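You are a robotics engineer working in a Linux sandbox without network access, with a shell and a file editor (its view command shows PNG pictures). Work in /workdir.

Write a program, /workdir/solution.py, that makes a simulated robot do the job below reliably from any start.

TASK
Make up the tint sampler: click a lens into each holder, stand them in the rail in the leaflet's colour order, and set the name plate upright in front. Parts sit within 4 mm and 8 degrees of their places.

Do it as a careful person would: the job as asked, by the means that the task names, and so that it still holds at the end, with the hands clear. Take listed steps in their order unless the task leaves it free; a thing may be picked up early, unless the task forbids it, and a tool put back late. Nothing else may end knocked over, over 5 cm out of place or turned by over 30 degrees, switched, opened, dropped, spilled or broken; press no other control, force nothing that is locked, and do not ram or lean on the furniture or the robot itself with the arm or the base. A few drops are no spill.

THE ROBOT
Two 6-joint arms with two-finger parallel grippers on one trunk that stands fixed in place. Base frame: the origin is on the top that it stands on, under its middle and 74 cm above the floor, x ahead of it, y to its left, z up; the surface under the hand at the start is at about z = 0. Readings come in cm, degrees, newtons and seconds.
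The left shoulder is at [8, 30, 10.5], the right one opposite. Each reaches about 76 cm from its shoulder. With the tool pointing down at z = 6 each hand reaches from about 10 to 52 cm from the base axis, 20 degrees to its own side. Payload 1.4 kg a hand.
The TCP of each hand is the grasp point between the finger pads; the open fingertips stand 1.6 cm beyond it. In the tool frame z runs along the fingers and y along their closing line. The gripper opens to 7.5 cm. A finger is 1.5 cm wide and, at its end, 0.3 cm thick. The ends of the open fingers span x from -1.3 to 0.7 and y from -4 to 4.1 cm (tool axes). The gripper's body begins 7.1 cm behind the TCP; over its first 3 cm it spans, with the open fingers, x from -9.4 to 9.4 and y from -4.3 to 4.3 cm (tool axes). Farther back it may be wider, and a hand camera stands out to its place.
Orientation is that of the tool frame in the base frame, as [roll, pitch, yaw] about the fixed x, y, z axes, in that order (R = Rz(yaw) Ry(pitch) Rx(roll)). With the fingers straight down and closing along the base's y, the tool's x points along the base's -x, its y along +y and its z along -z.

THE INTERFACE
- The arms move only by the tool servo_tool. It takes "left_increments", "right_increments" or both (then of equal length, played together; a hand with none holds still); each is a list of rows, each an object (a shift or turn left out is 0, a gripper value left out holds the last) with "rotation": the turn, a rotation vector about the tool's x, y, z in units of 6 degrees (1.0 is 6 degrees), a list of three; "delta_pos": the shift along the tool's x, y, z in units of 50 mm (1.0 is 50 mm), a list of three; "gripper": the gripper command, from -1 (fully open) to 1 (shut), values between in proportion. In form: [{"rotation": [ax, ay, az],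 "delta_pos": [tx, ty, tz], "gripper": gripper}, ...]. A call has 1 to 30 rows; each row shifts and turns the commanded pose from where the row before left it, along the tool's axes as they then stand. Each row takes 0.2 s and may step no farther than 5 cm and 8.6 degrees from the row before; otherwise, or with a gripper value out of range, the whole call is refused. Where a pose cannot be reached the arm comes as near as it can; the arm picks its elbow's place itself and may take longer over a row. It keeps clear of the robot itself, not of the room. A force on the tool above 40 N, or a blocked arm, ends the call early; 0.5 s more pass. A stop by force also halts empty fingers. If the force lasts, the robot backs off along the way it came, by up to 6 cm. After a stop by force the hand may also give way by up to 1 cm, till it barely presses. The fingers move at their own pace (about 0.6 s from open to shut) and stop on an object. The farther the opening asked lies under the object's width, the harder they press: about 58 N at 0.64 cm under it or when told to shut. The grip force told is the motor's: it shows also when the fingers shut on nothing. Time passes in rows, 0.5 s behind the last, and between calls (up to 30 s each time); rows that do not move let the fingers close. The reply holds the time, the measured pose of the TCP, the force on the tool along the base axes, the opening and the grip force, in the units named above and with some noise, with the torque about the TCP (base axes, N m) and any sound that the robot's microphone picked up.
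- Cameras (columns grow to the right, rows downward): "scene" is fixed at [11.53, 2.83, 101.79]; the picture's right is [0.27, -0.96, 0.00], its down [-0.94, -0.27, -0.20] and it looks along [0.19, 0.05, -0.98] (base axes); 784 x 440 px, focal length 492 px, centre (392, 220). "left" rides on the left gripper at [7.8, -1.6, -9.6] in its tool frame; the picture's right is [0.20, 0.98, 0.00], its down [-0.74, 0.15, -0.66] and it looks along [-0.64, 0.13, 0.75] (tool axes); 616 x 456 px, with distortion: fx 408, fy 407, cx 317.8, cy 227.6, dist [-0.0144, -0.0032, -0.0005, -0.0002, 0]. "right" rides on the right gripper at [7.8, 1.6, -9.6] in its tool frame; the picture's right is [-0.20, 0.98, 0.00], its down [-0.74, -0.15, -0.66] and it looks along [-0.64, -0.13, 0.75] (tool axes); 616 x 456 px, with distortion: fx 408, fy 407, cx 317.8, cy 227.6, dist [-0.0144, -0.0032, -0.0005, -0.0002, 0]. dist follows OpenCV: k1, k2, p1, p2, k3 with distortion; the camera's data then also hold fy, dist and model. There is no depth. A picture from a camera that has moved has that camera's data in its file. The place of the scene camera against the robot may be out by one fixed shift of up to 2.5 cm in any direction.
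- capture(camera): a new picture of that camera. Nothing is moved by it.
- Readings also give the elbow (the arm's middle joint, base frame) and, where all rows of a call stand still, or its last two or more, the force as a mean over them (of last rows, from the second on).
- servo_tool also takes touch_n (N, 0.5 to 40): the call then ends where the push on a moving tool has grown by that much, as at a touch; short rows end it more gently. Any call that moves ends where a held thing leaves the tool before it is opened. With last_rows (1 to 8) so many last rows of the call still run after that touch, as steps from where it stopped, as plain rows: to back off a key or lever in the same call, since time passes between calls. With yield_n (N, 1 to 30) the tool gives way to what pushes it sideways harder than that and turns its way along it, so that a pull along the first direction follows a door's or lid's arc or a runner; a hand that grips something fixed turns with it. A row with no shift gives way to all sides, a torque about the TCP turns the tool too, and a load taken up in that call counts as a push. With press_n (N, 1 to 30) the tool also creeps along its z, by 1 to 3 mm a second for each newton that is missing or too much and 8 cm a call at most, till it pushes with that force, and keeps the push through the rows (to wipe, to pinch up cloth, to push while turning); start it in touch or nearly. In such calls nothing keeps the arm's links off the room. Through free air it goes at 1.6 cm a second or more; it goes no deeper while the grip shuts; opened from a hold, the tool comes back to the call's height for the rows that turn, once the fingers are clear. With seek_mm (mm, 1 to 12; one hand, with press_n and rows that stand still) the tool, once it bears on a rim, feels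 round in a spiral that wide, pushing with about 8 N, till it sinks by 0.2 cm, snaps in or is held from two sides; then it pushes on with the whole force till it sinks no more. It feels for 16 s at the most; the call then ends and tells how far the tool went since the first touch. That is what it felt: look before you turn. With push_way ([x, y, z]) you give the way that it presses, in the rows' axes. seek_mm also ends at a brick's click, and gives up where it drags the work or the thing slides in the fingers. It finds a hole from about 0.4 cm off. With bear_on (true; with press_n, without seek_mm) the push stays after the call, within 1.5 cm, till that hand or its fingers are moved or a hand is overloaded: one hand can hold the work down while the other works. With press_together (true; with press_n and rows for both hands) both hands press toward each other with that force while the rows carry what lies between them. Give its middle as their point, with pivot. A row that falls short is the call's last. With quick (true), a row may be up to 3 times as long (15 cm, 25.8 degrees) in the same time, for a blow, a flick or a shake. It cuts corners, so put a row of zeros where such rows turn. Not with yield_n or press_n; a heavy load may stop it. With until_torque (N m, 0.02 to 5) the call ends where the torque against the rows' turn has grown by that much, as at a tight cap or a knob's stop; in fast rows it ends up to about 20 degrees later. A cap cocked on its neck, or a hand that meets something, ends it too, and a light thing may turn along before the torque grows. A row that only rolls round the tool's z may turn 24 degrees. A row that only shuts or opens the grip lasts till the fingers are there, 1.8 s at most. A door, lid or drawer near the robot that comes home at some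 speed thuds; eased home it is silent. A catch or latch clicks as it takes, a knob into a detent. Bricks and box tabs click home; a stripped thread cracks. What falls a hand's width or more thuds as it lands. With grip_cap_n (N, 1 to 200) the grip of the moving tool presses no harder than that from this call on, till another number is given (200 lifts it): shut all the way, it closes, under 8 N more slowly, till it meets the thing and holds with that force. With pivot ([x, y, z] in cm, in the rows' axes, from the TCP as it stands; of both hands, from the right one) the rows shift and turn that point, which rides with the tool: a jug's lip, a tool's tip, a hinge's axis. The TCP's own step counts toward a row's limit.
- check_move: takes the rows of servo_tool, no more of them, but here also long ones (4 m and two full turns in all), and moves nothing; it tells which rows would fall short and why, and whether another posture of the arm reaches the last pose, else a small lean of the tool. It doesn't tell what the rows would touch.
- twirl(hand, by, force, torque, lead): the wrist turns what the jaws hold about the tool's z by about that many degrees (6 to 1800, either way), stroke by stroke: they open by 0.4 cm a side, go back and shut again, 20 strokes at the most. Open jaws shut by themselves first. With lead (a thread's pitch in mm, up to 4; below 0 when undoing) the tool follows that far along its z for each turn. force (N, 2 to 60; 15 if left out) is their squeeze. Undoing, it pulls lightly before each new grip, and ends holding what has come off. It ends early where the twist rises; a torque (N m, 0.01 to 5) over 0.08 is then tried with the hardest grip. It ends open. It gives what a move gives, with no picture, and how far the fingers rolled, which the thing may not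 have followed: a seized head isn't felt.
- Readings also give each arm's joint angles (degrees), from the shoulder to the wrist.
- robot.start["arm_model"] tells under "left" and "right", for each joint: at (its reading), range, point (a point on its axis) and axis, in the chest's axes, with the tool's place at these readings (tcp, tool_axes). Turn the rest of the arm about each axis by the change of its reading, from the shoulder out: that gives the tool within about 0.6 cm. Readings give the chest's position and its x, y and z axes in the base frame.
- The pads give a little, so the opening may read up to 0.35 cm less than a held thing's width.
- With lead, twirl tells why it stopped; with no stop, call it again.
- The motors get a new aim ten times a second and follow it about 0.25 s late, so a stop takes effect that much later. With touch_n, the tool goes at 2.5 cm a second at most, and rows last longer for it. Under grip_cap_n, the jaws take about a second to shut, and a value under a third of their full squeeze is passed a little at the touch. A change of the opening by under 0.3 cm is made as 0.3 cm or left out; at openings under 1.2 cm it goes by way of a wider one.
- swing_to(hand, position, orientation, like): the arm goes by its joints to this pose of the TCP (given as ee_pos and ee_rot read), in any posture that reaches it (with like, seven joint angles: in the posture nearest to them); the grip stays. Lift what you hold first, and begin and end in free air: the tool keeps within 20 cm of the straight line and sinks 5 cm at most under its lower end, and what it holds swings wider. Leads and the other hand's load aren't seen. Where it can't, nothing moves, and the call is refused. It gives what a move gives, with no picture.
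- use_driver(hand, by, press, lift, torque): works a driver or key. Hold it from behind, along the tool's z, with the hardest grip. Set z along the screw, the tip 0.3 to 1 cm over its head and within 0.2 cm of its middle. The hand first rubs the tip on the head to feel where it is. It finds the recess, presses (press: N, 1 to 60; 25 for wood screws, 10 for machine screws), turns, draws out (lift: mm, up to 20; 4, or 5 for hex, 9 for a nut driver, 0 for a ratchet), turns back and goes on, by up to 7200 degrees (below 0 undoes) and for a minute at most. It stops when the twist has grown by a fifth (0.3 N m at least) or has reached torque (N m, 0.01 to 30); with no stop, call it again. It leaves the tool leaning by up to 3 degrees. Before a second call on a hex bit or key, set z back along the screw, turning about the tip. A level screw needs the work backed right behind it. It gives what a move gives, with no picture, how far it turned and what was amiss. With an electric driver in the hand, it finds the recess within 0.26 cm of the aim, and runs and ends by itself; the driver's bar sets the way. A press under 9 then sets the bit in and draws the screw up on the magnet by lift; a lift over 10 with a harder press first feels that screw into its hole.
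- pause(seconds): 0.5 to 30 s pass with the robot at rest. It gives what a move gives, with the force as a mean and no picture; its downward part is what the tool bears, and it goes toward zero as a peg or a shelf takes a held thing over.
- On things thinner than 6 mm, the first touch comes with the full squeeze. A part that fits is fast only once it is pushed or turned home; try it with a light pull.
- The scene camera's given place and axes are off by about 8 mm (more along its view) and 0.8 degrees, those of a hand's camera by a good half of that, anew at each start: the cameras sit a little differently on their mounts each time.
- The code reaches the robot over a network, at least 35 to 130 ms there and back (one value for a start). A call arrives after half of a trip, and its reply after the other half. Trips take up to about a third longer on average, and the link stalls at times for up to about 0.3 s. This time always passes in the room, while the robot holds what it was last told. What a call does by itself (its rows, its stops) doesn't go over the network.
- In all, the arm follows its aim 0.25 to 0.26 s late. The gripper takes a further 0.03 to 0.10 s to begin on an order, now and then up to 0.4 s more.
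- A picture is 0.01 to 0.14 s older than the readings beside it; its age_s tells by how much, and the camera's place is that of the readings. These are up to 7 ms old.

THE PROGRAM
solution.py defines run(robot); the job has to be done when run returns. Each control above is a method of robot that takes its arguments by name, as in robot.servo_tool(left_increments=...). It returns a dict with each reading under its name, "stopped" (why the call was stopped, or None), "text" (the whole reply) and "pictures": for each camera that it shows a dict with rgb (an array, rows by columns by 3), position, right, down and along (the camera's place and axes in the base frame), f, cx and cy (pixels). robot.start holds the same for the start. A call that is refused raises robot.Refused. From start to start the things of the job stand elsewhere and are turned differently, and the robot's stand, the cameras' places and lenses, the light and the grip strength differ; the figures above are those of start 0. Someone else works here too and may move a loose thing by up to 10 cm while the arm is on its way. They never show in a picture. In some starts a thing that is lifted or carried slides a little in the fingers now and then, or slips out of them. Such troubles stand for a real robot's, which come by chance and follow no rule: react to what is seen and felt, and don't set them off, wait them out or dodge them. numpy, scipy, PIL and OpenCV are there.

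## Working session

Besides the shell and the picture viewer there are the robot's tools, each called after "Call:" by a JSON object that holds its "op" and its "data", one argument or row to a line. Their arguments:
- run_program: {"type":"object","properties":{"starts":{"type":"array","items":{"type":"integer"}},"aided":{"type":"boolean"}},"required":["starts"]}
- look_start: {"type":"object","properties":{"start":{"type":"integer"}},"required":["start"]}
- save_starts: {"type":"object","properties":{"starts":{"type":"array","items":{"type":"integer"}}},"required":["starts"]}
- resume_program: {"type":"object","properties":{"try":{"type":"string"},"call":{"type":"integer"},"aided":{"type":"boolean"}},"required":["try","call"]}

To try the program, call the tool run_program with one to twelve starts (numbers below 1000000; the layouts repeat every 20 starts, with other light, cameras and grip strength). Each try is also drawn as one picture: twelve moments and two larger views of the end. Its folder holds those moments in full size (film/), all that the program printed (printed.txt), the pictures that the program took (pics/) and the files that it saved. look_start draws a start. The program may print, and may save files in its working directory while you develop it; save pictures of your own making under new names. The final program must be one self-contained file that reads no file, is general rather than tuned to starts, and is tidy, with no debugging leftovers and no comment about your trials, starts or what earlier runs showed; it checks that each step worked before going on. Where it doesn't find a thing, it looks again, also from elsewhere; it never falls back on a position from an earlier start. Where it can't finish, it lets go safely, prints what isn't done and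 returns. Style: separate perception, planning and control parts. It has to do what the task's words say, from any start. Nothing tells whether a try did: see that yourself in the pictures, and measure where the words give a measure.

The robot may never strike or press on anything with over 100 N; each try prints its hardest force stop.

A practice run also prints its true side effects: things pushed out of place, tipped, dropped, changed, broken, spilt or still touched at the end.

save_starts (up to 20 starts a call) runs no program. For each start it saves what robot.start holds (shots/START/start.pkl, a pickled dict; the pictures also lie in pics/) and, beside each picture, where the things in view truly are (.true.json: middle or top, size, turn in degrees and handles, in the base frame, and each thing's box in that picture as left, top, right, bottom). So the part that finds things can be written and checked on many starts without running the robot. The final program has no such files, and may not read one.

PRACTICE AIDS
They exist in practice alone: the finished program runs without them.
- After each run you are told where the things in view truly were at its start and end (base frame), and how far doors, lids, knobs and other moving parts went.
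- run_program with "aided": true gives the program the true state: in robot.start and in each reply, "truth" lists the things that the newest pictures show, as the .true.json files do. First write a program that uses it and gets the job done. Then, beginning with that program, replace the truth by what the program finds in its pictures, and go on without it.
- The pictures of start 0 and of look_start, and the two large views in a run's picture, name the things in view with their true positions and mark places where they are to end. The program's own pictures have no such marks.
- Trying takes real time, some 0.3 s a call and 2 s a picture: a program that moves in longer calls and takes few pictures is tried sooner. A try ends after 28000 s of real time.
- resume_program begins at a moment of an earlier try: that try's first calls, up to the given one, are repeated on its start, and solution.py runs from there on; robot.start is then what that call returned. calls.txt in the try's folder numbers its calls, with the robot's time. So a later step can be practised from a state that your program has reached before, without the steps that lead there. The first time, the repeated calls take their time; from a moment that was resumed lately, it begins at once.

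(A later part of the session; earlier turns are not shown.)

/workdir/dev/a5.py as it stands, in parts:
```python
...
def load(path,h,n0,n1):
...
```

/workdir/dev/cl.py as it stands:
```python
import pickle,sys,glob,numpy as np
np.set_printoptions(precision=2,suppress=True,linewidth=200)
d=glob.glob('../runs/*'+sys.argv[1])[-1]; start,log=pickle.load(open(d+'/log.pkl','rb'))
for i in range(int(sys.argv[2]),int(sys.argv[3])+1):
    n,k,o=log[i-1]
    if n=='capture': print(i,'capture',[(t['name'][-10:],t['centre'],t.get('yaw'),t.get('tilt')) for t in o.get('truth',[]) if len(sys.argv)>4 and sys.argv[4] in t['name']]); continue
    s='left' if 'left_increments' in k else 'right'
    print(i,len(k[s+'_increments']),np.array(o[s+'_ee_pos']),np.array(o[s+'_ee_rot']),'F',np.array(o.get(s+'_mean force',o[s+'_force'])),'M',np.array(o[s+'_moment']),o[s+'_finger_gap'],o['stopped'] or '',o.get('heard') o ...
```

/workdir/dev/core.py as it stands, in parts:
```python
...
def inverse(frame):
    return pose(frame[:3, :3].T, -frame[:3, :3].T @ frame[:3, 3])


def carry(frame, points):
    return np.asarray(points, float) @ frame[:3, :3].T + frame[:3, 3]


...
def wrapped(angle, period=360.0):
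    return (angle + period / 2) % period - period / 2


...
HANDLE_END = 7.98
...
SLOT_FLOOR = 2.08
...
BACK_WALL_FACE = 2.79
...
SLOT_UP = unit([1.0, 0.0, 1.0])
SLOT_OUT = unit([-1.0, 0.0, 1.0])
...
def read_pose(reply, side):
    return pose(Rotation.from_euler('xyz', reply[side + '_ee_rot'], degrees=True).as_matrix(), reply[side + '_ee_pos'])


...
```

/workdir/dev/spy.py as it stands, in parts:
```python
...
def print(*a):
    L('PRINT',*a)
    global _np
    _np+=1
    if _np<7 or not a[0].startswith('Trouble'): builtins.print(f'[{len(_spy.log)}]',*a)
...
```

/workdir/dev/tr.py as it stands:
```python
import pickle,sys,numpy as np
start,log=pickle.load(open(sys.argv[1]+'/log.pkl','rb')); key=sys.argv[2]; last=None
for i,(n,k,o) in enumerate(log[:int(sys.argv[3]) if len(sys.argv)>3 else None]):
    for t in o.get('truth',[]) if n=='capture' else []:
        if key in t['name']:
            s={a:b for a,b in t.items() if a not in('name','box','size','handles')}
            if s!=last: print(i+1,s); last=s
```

```bash
cd /workdir/dev; export OMP_NUM_THREADS=1 OPENBLAS_NUM_THREADS=1; cat > t5.py <<'E'
"""believed foot after each call of the insertions"""
from core import *
import pickle,sys,glob
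np.set_printoptions(precision=2,suppress=True,linewidth=200)
for name in sys.argv[1:]:
    d=glob.glob('../runs/*'+name)[-1]; start,log=pickle.load(open(d+'/log.pkl','rb')); R=pickle.load(open(d+'/looks.pkl','rb'))
    for r,nx in zip(R,R[1:]):
        if r['held']!='holder' or not r['ok']: continue
        c=r['call']; s=r['side']; P0=read_pose(log[c-2][2],s)
        def foot(T):
            H=inverse(r['stand'])@T@r['load']; f=carry(H,(-HANDLE_END,0,0))@np.c_[SLOT_UP,Y,SLOT_OUT]-(SLOT_FLOOR,0,BACK_WALL_FACE); f[1]=wrapped(f[1],5.8); return f
        f0=foot(r['tool'])
        if abs(f0[2])>0.6: continue
        fs=[(foot(r['tool']@inverse(P0)@read_pose(log[k-1][2],s)),log[k-1][2]) for k in range(c+1,min(c+4,nx['call']))]
        if fs and fs[0][0][0]<3.1: print(name[-3:],c,s[0],f0,*[f'{f} F{np.array(o[s+"_force"])@np.c_[SLOT_UP,Y,SLOT_OUT]}' for f,o in fs[:2]])
E
python3 t5.py 016_start122 016_start123 016_start125
```

```text
122 293 r [ 3.46 -0.04  0.2 ] [ 1.56 -0.03 -0.18] F[ 1.77  0.2  -1.63] [ 0.11 -0.07 -0.25] F[ 1.63 -0.2  -1.48]
122 332 l [3.4  0.03 0.14] [ 2.95 -0.19 -0.09] F[ 3.46 -0.7  -0.35] [3.34 0.12 0.15] F[-2.12  0.6   1.56]
122 347 l [3.4  0.05 0.24] [ 2.32 -0.28  0.04] F[ 2.26 -1.4  -0.71] [ 0.14 -0.31  0.01] F[ 2.62 -1.   -1.06]
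122 405 r [3.44 0.02 0.14] [ 2.09 -0.05 -0.21] F[ 2.33  2.2  -0.92] [ 0.37 -0.07 -0.26] F[ 3.39  2.6  -1.13]
122 437 l [3.42 0.07 0.18] [ 2.95 -0.06 -0.01] F[ 4.6  -1.1   0.21] [3.47 0.17 0.13] F[-3.46  2.2   1.2 ]
122 463 l [ 3.42 -0.02  0.24] [ 1.96 -0.22  0.1 ] F[ 3.04 -3.2  -0.49] [ 0.09 -0.33  0.1 ] F[ 2.4  -2.8  -1.13]
122 490 r [ 3.49 -0.04  0.11] [ 2.15  0.12 -0.2 ] F[ 1.91  1.9  -1.34] [ 0.58  0.07 -0.24] F[ 2.33  1.2  -0.21]
122 523 r [3.39 0.01 0.14] [2.01 0.02 0.08] F[ 2.69  0.7  -2.12] [ 0.36 -0.03 -0.19] F[ 1.63 -0.9  -2.33]
122 574 r [3.39 0.03 0.15] [ 2.12  0.14 -0.14] F[ 2.62  3.1  -1.48] [ 0.26  0.07 -0.16] F[ 3.61  3.8  -0.35]
123 427 l [ 3.34 -0.02  0.2 ] [ 2.14 -0.03  0.06] F[ 2.4  -0.4  -1.27] [ 1.4  -0.09 -0.06] F[2.83 0.2  0.  ]
123 446 l [3.45 0.08 0.17] [ 2.61 -0.2  -0.18] F[ 1.7   1.3  -0.71] [3.11 0.1  0.13] F[-3.11  0.5   0.71]
123 456 l [3.35 0.01 0.25] [ 1.79 -0.15 -0.01] F[ 1.84  0.2  -1.41] [ 0.99 -0.22 -0.35] F[ 3.61 -0.8  -3.18]
123 490 r [ 3.43 -0.03  0.19] [ 1.72  0.02 -0.13] F[ 1.27  2.5  -0.99] [ 0.33  0.06 -0.08] F[2.19 2.1  0.49]
123 515 r [ 3.33 -0.02  0.26] [1.76 0.04 0.08] F[ 1.41  1.5  -0.71] [ 0.82  0.08 -0.1 ] F[ 3.04  0.1  -2.62]
123 539 l [ 3.48 -0.04  0.11] [ 1.79 -0.11 -0.07] F[ 2.47 -0.5  -1.63] [ 0.49 -0.25 -0.36] F[ 2.4  -1.5  -1.56]
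123 895 r [3.27 0.   0.19] [ 1.02 -0.04 -0.16] F[2.83 3.4  0.14] [ 3.29 -0.27  0.06] F[-3.46 -4.3   0.49]
123 919 r [ 3.41 -0.02  0.22] [ 1.53 -0.04 -0.11] F[3.11 3.7  0.42] [-0.02  0.02 -0.05] F[3.18 3.4  0.78]
125 304 r [3.37 0.02 0.21] [1.87 0.06 0.05] F[ 2.69  0.2  -0.71] [ 0.47 -0.01 -0.21] F[ 1.7   0.1  -2.55]
125 336 r [ 3.42 -0.01  0.16] [ 1.3  -0.09 -0.15] F[ 1.56  2.3  -0.57] [ 3.65 -0.05  0.23] F[-3.61 -2.1   0.92]
125 347 r [3.42 0.02 0.21] [1.73 0.   0.05] F[ 1.7   2.6  -1.41] [ 0.05 -0.11 -0.11] F[ 2.97  2.9  -1.27]
125 375 l [ 3.37 -0.03  0.26] [ 1.89 -0.17 -0.03] F[ 1.84 -2.1  -1.56] [ 0.63 -0.22 -0.46] F[ 2.55 -2.   -2.83]
125 401 r [ 3.46 -0.04  0.08] [ 1.89 -0.06  0.  ] F[ 1.2   1.8  -1.77] [ 0.28 -0.11 -0.14] F[ 2.19  1.9  -1.77]
125 552 r [ 3.35 -0.02  0.16] [ 1.6  -0.05 -0.35] F[2.12 0.   0.14] [ 0.04 -0.13 -0.32] F[3.25 0.7  1.7 ]
125 625 r [3.39 0.01 0.25] [ 1.2  -0.05  0.07] F[ 2.9   0.4  -0.78] [ 3.27 -0.22  0.53] F[-2.9 -0.8  1.2]
125 651 r [ 3.37 -0.08  0.16] [ 1.71 -0.03 -0.04] F[ 2.76  0.2  -0.78] [-0.   -0.08 -0.25] F[ 1.98 -0.1  -1.98]
125 767 r [3.44 0.03 0.19] [ 2.49  0.   -0.34] F[ 3.96 -0.9  -1.41] [ 3.35 -0.04  0.21] F[-4.03 -0.3   1.2 ]
125 783 r [ 3.45 -0.09  0.21] [ 2.88  0.28 -0.31] F[ 3.89 -1.1  -1.06] [ 3.45 -0.03  0.25] F[-3.04  0.4   0.92]
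125 806 r [ 3.38 -0.01  0.25] [ 2.51  0.04 -0.18] F[ 3.61 -0.3  -1.06] [3.35 0.03 0.14] F[-2.76  0.6  -0.07]
125 828 r [3.41 0.03 0.16] [ 2.72  0.11 -0.24] F[ 3.11 -0.7  -1.56] [ 3.41 -0.11  0.25] F[-2.97  0.6   1.13]
125 842 r [ 3.42 -0.05  0.24] [ 2.67  0.28 -0.24] F[ 3.61 -0.7  -0.92] [3.44 0.01 0.22] F[-3.61 -0.4   0.35]
125 868 r [ 3.43 -0.05  0.18] [ 2.69  0.19 -0.28] F[ 3.75 -1.3  -1.06] [ 3.34 -0.01  0.19] F[-3.54 -0.8   0.42]
125 879 r [ 3.34 -0.08  0.19] [ 2.78  0.36 -0.25] F[ 4.03 -0.6  -1.06] [ 3.44 -0.08  0.18] F[-3.39 -0.8   1.7 ]
125 891 r [3.31 0.02 0.24] [1.98 0.04 0.02] F[ 2.26 -0.6  -2.4 ] [ 0.54 -0.07 -0.32] F[ 3.82 -0.3  -1.41]
```

```bash
cd /workdir/dev; for s in 122 123 125 126; do echo == $s; python3 tr.py ../runs/016_start$s stand | cut -c1-90 | head -14; done; python3 cl.py 016_start123 425 436; sed -n '/^\[42[0-9]\]/,/^\[47[0-9]\]/p' ../runs/016_start123/log.txt | cut -c1-170 | head -40
```

```text
== 122
3 {'centre': [43.5, -3.0, 3.5], 'yaw': -90.0, 'tilt': 0, 'foot_top_z': [0.9, 6.2]}
530 {'centre': [43.4, -3.0, 3.5], 'yaw': -90.0, 'tilt': 0, 'foot_top_z': [0.9, 6.2]}
== 123
3 {'centre': [38.5, 2.0, 3.5], 'yaw': -90.0, 'tilt': 0, 'foot_top_z': [0.9, 6.2]}
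463 {'centre': [38.2, 2.0, 3.5], 'yaw': -89.0, 'tilt': 0, 'foot_top_z': [0.9, 6.2]}
522 {'centre': [38.0, 2.0, 3.5], 'yaw': -90.0, 'tilt': 0, 'foot_top_z': [0.9, 6.2]}
546 {'centre': [37.9, 2.0, 3.5], 'yaw': -89.0, 'tilt': 0, 'foot_top_z': [0.9, 6.2]}
582 {'centre': [37.8, 2.0, 3.5], 'yaw': -89.0, 'tilt': 0, 'foot_top_z': [0.9, 6.2]}
691 {'centre': [38.1, 2.1, 3.5], 'yaw': -90.0, 'tilt': 0, 'foot_top_z': [0.9, 6.2]}
704 {'centre': [38.3, 2.2, 3.5], 'yaw': -90.0, 'tilt': 0, 'foot_top_z': [0.9, 6.2]}
717 {'centre': [38.6, 2.3, 3.5], 'yaw': -91.0, 'tilt': 0, 'foot_top_z': [0.9, 6.2]}
730 {'centre': [38.9, 2.3, 3.5], 'yaw': -91.0, 'tilt': 0, 'foot_top_z': [0.9, 6.2]}
735 {'centre': [39.0, 2.4, 3.5], 'yaw': -92.0, 'tilt': 0, 'foot_top_z': [0.9, 6.2]}
1043 {'centre': [38.9, 2.3, 3.5], 'yaw': -92.0, 'tilt': 0, 'foot_top_z': [0.9, 6.2]}
1087 {'centre': [39.2, 2.3, 3.5], 'yaw': -92.0, 'tilt': 0, 'foot_top_z': [0.9, 6.2]}
1091 {'centre': [40.4, 2.4, 3.5], 'yaw': -94.0, 'tilt': 0, 'foot_top_z': [0.9, 6.2]}
== 125
3 {'centre': [38.5, -13.0, 3.5], 'yaw': -90.0, 'tilt': 0, 'foot_top_z': [0.9, 6.2]}
311 {'centre': [38.4, -13.0, 3.5], 'yaw': -90.0, 'tilt': 0, 'foot_top_z': [0.9, 6.2]}
354 {'centre': [38.3, -13.0, 3.5], 'yaw': -90.0, 'tilt': 0, 'foot_top_z': [0.9, 6.2]}
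382 {'centre': [38.2, -13.0, 3.5], 'yaw': -90.0, 'tilt': 0, 'foot_top_z': [0.9, 6.2]}
521 {'centre': [38.1, -13.0, 3.5], 'yaw': -90.0, 'tilt': 0, 'foot_top_z': [0.9, 6.2]}
898 {'centre': [37.9, -13.0, 3.5], 'yaw': -90.0, 'tilt': 0, 'foot_top_z': [0.9, 6.2]}
== 126
3 {'centre': [38.5, 2.0, 3.5], 'yaw': -90.0, 'tilt': 0, 'foot_top_z': [0.9, 6.2]}
334 {'centre': [38.9, 1.8, 3.5], 'yaw': -91.0, 'tilt': 0, 'foot_top_z': [0.9, 6.2]}
425 2 [41.65 19.18 10.37] [179.5  42.8 178.2] F [ 0.2  0.2 -0.1] M [-0.01  0.02  0.02] 1.29  
426 2 [41.55 19.16 10.3 ] [179.4  42.5 178.1] F [-0.7 -0.5 -0.3] M [-0.01  0.01  0.01] 1.29  
427 capture []
428 8 [40.76 19.18  9.36] [179.1  43.1 178. ] F [ 2.38 -0.5   0.72] M [ 0.01  0.03 -0.06] 1.29  
429 10 [40.15 19.18  8.8 ] [179.4  45.6 178.5] F [2.88 0.27 2.25] M [ 0.03  0.06 -0.05] 1.29  
430 6 [39.89 19.14  8.42] [179.2  44.1 178. ] F [3.28 0.75 7.89] M [ 0.07 -0.04  0.01] 1.29  
431 4 [40.21 19.15  8.65] [179.1  44.7 178.1] F [6.49 0.1  9.75] M [ 0.02  0.03 -0.02] 1.29 stopped in row 4 (left hand): the arm was blocked; the commanded pose is now the measured one 
432 2 [40.24 19.19  8.7 ] [179.   44.8 178.2] F [0.31 0.69 0.44] M [-0.01  0.01  0.  ] 1.29  
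433 9 [38.15 18.97 10.37] [178.9  43.8 177.8] F [ 0.74  0.79 -1.99] M [-0.02 -0.03 -0.04] 1.29  
434 2 [38.15 18.96 10.39] [178.9  43.8 177.8] F [ 0.61  0.88 -2.  ] M [-0.02  0.   -0.04] 1.29  
435 4 [37.13 19.08  9.7 ] [179.6  40.8 177.8] F [ 2.   -1.71  0.77] M [ 0.06 -0.04  0.01] 1.29  
436 capture []
[420]   look left [-0.24 -0.08 -0.05  0.18 -0.49 -0.17] load [ 0.16  0.02 -0.23 -0.01 -2.8  -0.9 ] 0.86 1.29 stand [0.08 0.02] -0.03 0.89 89
[426]  settled 0.5
[427]   look left [ 0.03 -0.03  0.01  0.06  0.04 -0.04] load [-0.    0.   -0.   -0.02  0.02 -0.03] 0.92 1.29 stand [0.08 0.02] -0.03 0.89 46
[430]  press 7 force [3.28 0.75 7.89] off [0.46 0.06 0.79] snap
[431] REPLY stopped in row 4 (left hand): the arm was blocked; the commanded pose is now the measured one None
[431] PRINT Trouble: the left arm stopped: stopped in row 4 (left hand): the arm was blocked; the commanded pose is now the measured one.
[431] RECOVER
[434] PICK_UP holder0@[-11.95  16.83   0.9 ]/-4 move(left 0.0 pitch -)
[434] INSERT left [ 5.23 17.41  9.09]/-0
[436]   look left [-0.03 -0.02 -0.01  0.06 -0.06 -0.03] load [-0.    0.   -0.   -0.01  0.01  0.06] 0.9 1.29 stand [0.07 0.03] -0.02 0.84 93
[445]  settled 0.8
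[446]   look left [-0.03  0.01 -0.   -0.02 -0.05  0.  ] load [-0.02  0.   -0.   -0.02 -0.02 -0.01] 0.86 1.29 stand [0.07 0.03] -0.02 0.93 44
[448] PRINT Trouble: the holder does not go into its slot.
[448] RECOVER
[451] PICK_UP holder0@[-11.95  16.83   0.9 ]/-4 move(left 0.0 pitch -)
[451] INSERT left [ 5.22 17.42  9.09]/-0
[453]   look left [-0.04 -0.01 -0.01  0.04 -0.07 -0.04] load [ 0.01 -0.   -0.    0.01  0.04  0.04] 0.9 1.29 stand [0.06 0.02] 0.0 0.92 89
[455]  settled 0.6
[456]   look left [ 0.01 -0.01  0.01  0.03  0.02 -0.01] load [ 0.    0.    0.   -0.02  0.02 -0.03] 0.88 1.29 stand [0.06 0.02] 0.0 0.87 46
[459]  press 7 force [3.32 0.18 5.03] off [-0.26  0.13 -0.42] snap
[459]  short 0.1
[461]  let go holder0@[ 4.94 17.56  8.67]/-0 [-0.48  0.13 -0.11  0.15  0.06 -0.08]
[463]   slot search holder0@[ 5.27 17.62  8.99]/1 False [-0.02  0.2  -0.12 -0.02 -1.14  0.53] 0.94 47
[463]   look left [-0.08 -0.02  0.05  0.03 -0.05 -0.14] stand [0.06 0.02] 0.0 0.54 93
[463]      placed holder0@[ 5.27 17.62  8.99]/1 [-0.02  0.2  -0.12 -0.02 -1.14  0.53] 0.94 47
[463] PICK_UP holder5@[-11.87 -25.18   0.9 ]/-2 move(right 0.3 pitch 0)
[463] PARK left
[466]   look right [-0.07 -0.03 -0.01  0.18 -0.02 -0.06] stand [0.06 0.02] 0.0 0.88 17
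[466] PRINT Trouble: the holder is not where it was.
[466] RECOVER
[468] FIND_AGAIN holder5@[-11.87 -25.18   0.9 ]/-2
[470]   slot search holder5@[-11.87 -25.18   0.9 ]/-2 True [-17.82 -13.62   6.24  -0.9   44.99  -2.18] 0.46 84
```

```bash
cd /workdir/dev; sed -n '/^\[11[0-9]\]/,/^\[19[0-9]\]/p' ../runs/016_start123/log.txt | cut -c1-150 | head -64; python3 tr.py ../runs/016_start123 "blue lens" 300 | cut -c1-90
```

```text
[113]  settled 0.9
[114]   look left [-0.04  0.   -0.02 -0.01 -0.07  0.  ] load [ 0.09  0.01  0.12  0.    7.04 -0.  ] 0.68 4.05 stand [0.16 0.  ] 0.06 0.54 24
[114]   confirmed holderNone@[-11.98  16.82   0.9 ]/-4 0.75 67  
[115]  settled 0.7
[116]   look left [-0.   -0.01  0.02  0.03  0.05 -0.02] load [-0.29 -0.03  0.02  0.13 -9.35  0.01] 0.92 4.05 stand [0.16 0.  ] 0.06 0.77 43
[116]   confirmed holderNone@[-11.98  16.83   0.9 ]/-4 0.7 54  
[128]  settled 1.9
[129]   look left [-0.01  0.01  0.   -0.04 -0.02 -0.01] load [ 0.35  0.    0.06 -0.2  15.38  0.02] 0.62 4.05 stand [0.16 0.  ] 0.06 0.52 21
[129]   confirmed holderNone@[-11.99  16.84   0.9 ]/-4 0.78 68  
[129] PRINT Trouble: the left arm does not come to rest in its place.
[129] RECOVER
[132] PICK_UP lens2@[-4.93 27.01  2.3 ]/0 move(left 0.0 pitch -)
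[132] LAY_IN left holderNone@[-11.96   8.41   0.9 ]/2 [-11.96   8.41   2.21]/-43
[134]   look left [-0.03  0.02 -0.02 -0.06 -0.05 -0.01] load [ 0.02  0.02 -0.22  0.31 -6.92  0.02] 0.8 4.05 stand [0.14 0.  ] 0.07 0.84 203
[134]   confirmed holderNone@[-11.96   8.41   0.9 ]/2 0.91 88  
[140]  settled 0.9
[141]   look left [ 0.02 -0.01  0.01 -0.03  0.06  0.05] load [-0.34 -0.01  0.18 -0.02 -5.94 -0.  ] 0.95 4.05 stand [0.16 0.02] 0.09 0.7 126
[141]   confirmed holderNone@[-11.93   8.42   0.9 ]/2 0.88 64  
[153]  settled 1.5
[154]   look left [-0.01  0.02  0.01 -0.04 -0.   -0.03] load [0. 0. 0. 0. 0. 0.] 0.46 4.05 stand [0.16 0.02] 0.07 0.72 110
[154]   confirmed holderNone@[-11.96   8.41   0.9 ]/2 0.81 70  
[157]  settled 1.0
[158]   look left [ 0.01 -0.   -0.    0.    0.01 -0.01] load [0. 0. 0. 0. 0. 0.] 0.5 4.05 stand [0.17 0.01] 0.07 0.68 106
[158]   confirmed holderNone@[-11.95   8.41   0.9 ]/2 0.82 65  
[160]  let go lens2@[-11.91   8.41   2.42]/-43 
[161] CLICK left holder2@[-11.95   8.41   0.9 ]/2 [ 0.4  -0.39  2.46]/135
[163]   look left [ 0.01 -0.01  0.    0.04  0.01 -0.  ] stand [0.18 0.01] 0.04 0.86 102
[163]   confirmed holder2@[-11.94   8.41   0.9 ]/2 0.89 82  [-0.05  0.52  0.28]
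[164]  settled 0.6
[165]   look left [-0.01  0.01 -0.02 -0.05 -0.03 -0.  ] stand [0.15 0.01] 0.06 0.85 81
[165]   confirmed holder2@[-11.94   8.41   0.9 ]/2 0.9 82  [-0.06  0.52  0.27]
[166]  press 13 force [ 0.69 -0.36 16.27] off [-0.07  0.05  0.  ] 
[167]  press 19 force [ 0.66  0.36 21.18] off [-0.07  0.03 -0.07] 
[168]  press 25 force [ 0.37  0.76 26.64] off [-0.22  0.12 -0.19] 
[169]  press 31 force [ 0.3   0.07 31.39] off [-0.28  0.18 -0.5 ] 
[171]   look left [-0.01  0.01  0.02  0.02 -0.01 -0.09] stand [ 0.15 -0.01] -0.03 0.79 100
[171]   confirmed holder2@[-11.96   8.39   0.9 ]/2 0.9 84  [-0.04  0.53  0.28]
[171] PRINT Trouble: the lens has not clicked.
[171] RECOVER
[173] CLICK left holder2@[-11.96   8.39   0.9 ]/2 [ 0.4  -0.39  2.46]/135
[175]   look left [ 0.01 -0.01 -0.01 -0.02  0.01  0.06] stand [0.16 0.03] 0.04 0.8 103
[175]   confirmed holder2@[-11.95   8.41   0.9 ]/2 0.87 82  [-0.05  0.53  0.28]
[177]  settled 0.9
[178]   look left [ 0.03 -0.    0.03  0.01  0.08 -0.02] stand [0.2  0.02] -0.01 0.82 78
[178]   confirmed holder2@[-11.92   8.41   0.9 ]/2 0.94 83  [-0.06  0.53  0.28]
[179]  press 13 force [ 0.81 -0.22 16.34] off [-0.1   0.06 -0.04] 
[180]  press 19 force [ 0.52 -0.03 22.79] off [-0.12  0.05 -0.1 ] 
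[181]  press 25 force [ 0.72  0.38 27.12] off [-0.26  0.11 -0.24] 
[182]  press 31 force [ 0.43  0.39 31.73] off [-0.34  0.17 -0.56] 
[184]   look left [-0.02  0.02 -0.01 -0.04 -0.07 -0.05] stand [0.17 0.  ] -0.04 0.84 99
[184]   confirmed holder2@[-11.94   8.38   0.9 ]/2 0.88 84  [-0.04  0.54  0.28]
[184] PRINT Trouble: the lens has not clicked.
[184] RECOVER
[186] CLICK left holder2@[-11.94   8.38   0.9 ]/2 [ 0.24 -0.23  2.54]/135
[188]   look left [-0.05 -0.   -0.01  0.   -0.11  0.02] stand [0.15 0.  ] -0.04 0.85 185
[188]   confirmed holder2@[-11.94   8.4    0.9 ]/2 0.86 77  [-0.04  0.53  0.28]
[189]  settled 0.6
[190]   look left [-0.    0.01 -0.01 -0.03 -0.01  0.01] stand [0.13 0.  ] -0.03 0.89 126
3 {'centre': [41.0, 29.0, 2.3], 'yaw': -90.0, 'tilt': 0, 'foot_top_z': [2.1, 2.5]}
```

```bash
cd /workdir/dev; python3 tr.py ../runs/016_start123 "pink lens" 420 | cut -c1-100; grep -n "snap" ../runs/016_start123/log.txt | grep REPLY; sed -n '/^\[10[0-9]\]/,/^\[113\]/p' ../runs/016_start123/log.txt | cut -c1-150;  sed -n '/^\[22[0-9]\]/,/^\[24[0-9]\]/p' ../runs/016_start123/log.txt | cut -c1-150; python3 pc.py 016_start123 -o 110 114 116 141 163 171
```

```text
3 {'centre': [33.5, 29.0, 2.3], 'yaw': -90.0, 'tilt': 0, 'foot_top_z': [2.1, 2.5]}
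102 {'centre': [26.5, 18.8, 5.2], 'yaw': -116.0, 'tilt': 1, 'foot_top_z': [5.0, 5.4]}
108 {'centre': [26.4, 18.8, 2.2], 'yaw': -116.0, 'tilt': 1, 'foot_top_z': [1.9, 2.4]}
114 {'centre': [26.6, 18.7, 2.2], 'yaw': -117.0, 'tilt': 6, 'foot_top_z': [1.8, 2.7]}
116 {'centre': [26.5, 18.8, 2.2], 'yaw': -116.0, 'tilt': 1, 'foot_top_z': [2.0, 2.5]}
129 {'centre': [26.7, 18.7, 2.3], 'yaw': -116.0, 'tilt': 9, 'foot_top_z': [1.7, 2.8]}
134 {'centre': [26.4, 10.4, 4.9], 'yaw': -132.0, 'tilt': 7, 'foot_top_z': [4.4, 5.4]}
141 {'centre': [26.4, 10.4, 2.2], 'yaw': -132.0, 'tilt': 0, 'foot_top_z': [2.0, 2.5]}
154 {'centre': [26.8, 10.2, 2.2], 'yaw': -132.0, 'tilt': 6, 'foot_top_z': [1.8, 2.7]}
158 {'centre': [26.7, 10.2, 2.2], 'yaw': -132.0, 'tilt': 6, 'foot_top_z': [1.8, 2.7]}
163 {'centre': [26.6, 10.2, 1.7], 'yaw': -132.0, 'tilt': 7, 'foot_top_z': [1.2, 2.2]}
171 {'centre': [26.6, 10.2, 1.7], 'yaw': -132.0, 'tilt': 6, 'foot_top_z': [1.3, 2.2]}
196 {'centre': [26.6, 10.2, 1.7], 'yaw': -132.0, 'tilt': 7, 'foot_top_z': [1.2, 2.2]}
208 {'centre': [26.6, 10.2, 1.7], 'yaw': -132.0, 'tilt': 6, 'foot_top_z': [1.2, 2.2]}
232 {'centre': [26.6, 10.3, 1.7], 'yaw': -131.0, 'tilt': 0, 'foot_top_z': [1.5, 1.9]}
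242 {'centre': [26.5, 10.3, 1.6], 'yaw': -131.0, 'tilt': 0, 'foot_top_z': [1.4, 1.8]}
64:[88] REPLY None snap
197:[240] REPLY None snap
227:[280] REPLY None snap
258:[315] REPLY None snap
283:[347] REPLY None snap
308:[372] REPLY None snap
333:[407] REPLY None snap
[100] LAY_IN left holderNone@[-11.95  16.79   0.9 ]/-4 [-11.95  16.79   2.21]/-27
[102]   look left [-0.   -0.01  0.01  0.01  0.01 -0.01] load [ 0.05  0.02  0.03  0.47 -0.26  0.  ] 0.82 4.05 stand [0.16 0.  ] 0.06 0.83 119
[102]   confirmed holderNone@[-11.98  16.8    0.9 ]/-4 0.81 79  
[107]  settled 1.0
[108]   look left [-0.01 -0.02  0.03  0.04  0.06 -0.03] load [-0.13 -0.01 -0.03  0.26 -5.96  0.01] 0.8 4.05 stand [0.16 0.  ] 0.06 0.72 36
[108]   confirmed holderNone@[-11.96  16.82   0.9 ]/-4 0.69 55  
[113]  settled 0.9
[220]   look left [ 0.02  0.02  0.02 -0.03  0.07 -0.03] stand [ 0.17 -0.01] -0.1 0.65 75
[220]   confirmed holder2@[-11.95   8.36   0.9 ]/2 0.75 89  [-0.05  0.53  0.27]
[220] PRINT Trouble: the lens has not clicked.
[220] RECOVER
[222] CLICK left holder2@[-11.95   8.36   0.9 ]/2 [ 0.15 -0.15  2.33]/135
[224]   look left [-0.02 -0.01  0.01  0.02 -0.04  0.03] stand [0.2  0.03] -0.1 0.68 69
[224]   confirmed holder2@[-11.93   8.4    0.9 ]/2 0.74 90  [-0.06  0.52  0.26]
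[225]  settled 0.3
[226]   look left [-0.02  0.   -0.01 -0.   -0.06  0.01] stand [0.2  0.03] -0.1 0.76 54
[226]   confirmed holder2@[-11.95   8.4    0.9 ]/2 0.74 86  [-0.08  0.5   0.24]
[227]  press 13 force [ 0.17  0.22 15.87] off [ 0.1  -0.15  0.11] 
[228]  press 19 force [ 0.37 -0.22 20.94] off [ 0.12 -0.21  0.01] 
[229]  press 25 force [ 0.26  0.71 27.6 ] off [ 0.12 -0.25 -0.05] 
[230]  press 31 force [ 1.09  0.48 32.12] off [-0.06 -0.1  -0.33] 
[232]   look left [ 0.02  0.02  0.01 -0.01  0.04 -0.04] stand [ 0.18 -0.02] -0.1 0.64 74
[232]   confirmed holder2@[-11.81   8.28   0.9 ]/1 0.74 90  [-0.04  0.54  0.28]
[232] PRINT Trouble: the lens has not clicked.
[232] RECOVER
[234] CLICK left holder2@[-11.81   8.28   0.9 ]/1 [ 0.15 -0.15  2.33]/136
[236]   look left [-0.01  0.   -0.02 -0.02 -0.06  0.04] stand [0.13 0.01] -0.03 0.73 77
[236]   confirmed holder2@[-11.83   8.31   0.9 ]/1 0.77 88  [-0.05  0.54  0.28]
[237]  settled 1.0
[238]   look left [ 0.01 -0.01  0.01  0.03  0.02 -0.  ] stand [0.13 0.01] -0.03 0.7 56
[238]   confirmed holder2@[-11.81   8.31   0.9 ]/1 0.74 87  [-0.06  0.52  0.27]
[239]  press 13 force [ 0.17 -0.44 15.01] off [ 0.04 -0.16  0.  ] 
[240] REPLY None snapTraceback (most recent call last):
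  File "/workdir/dev/pc.py", line 22, in <module>
    im=cv2.imread(F[c])[::-1,::-1].copy()
                  ~^^^
KeyError: 110
```

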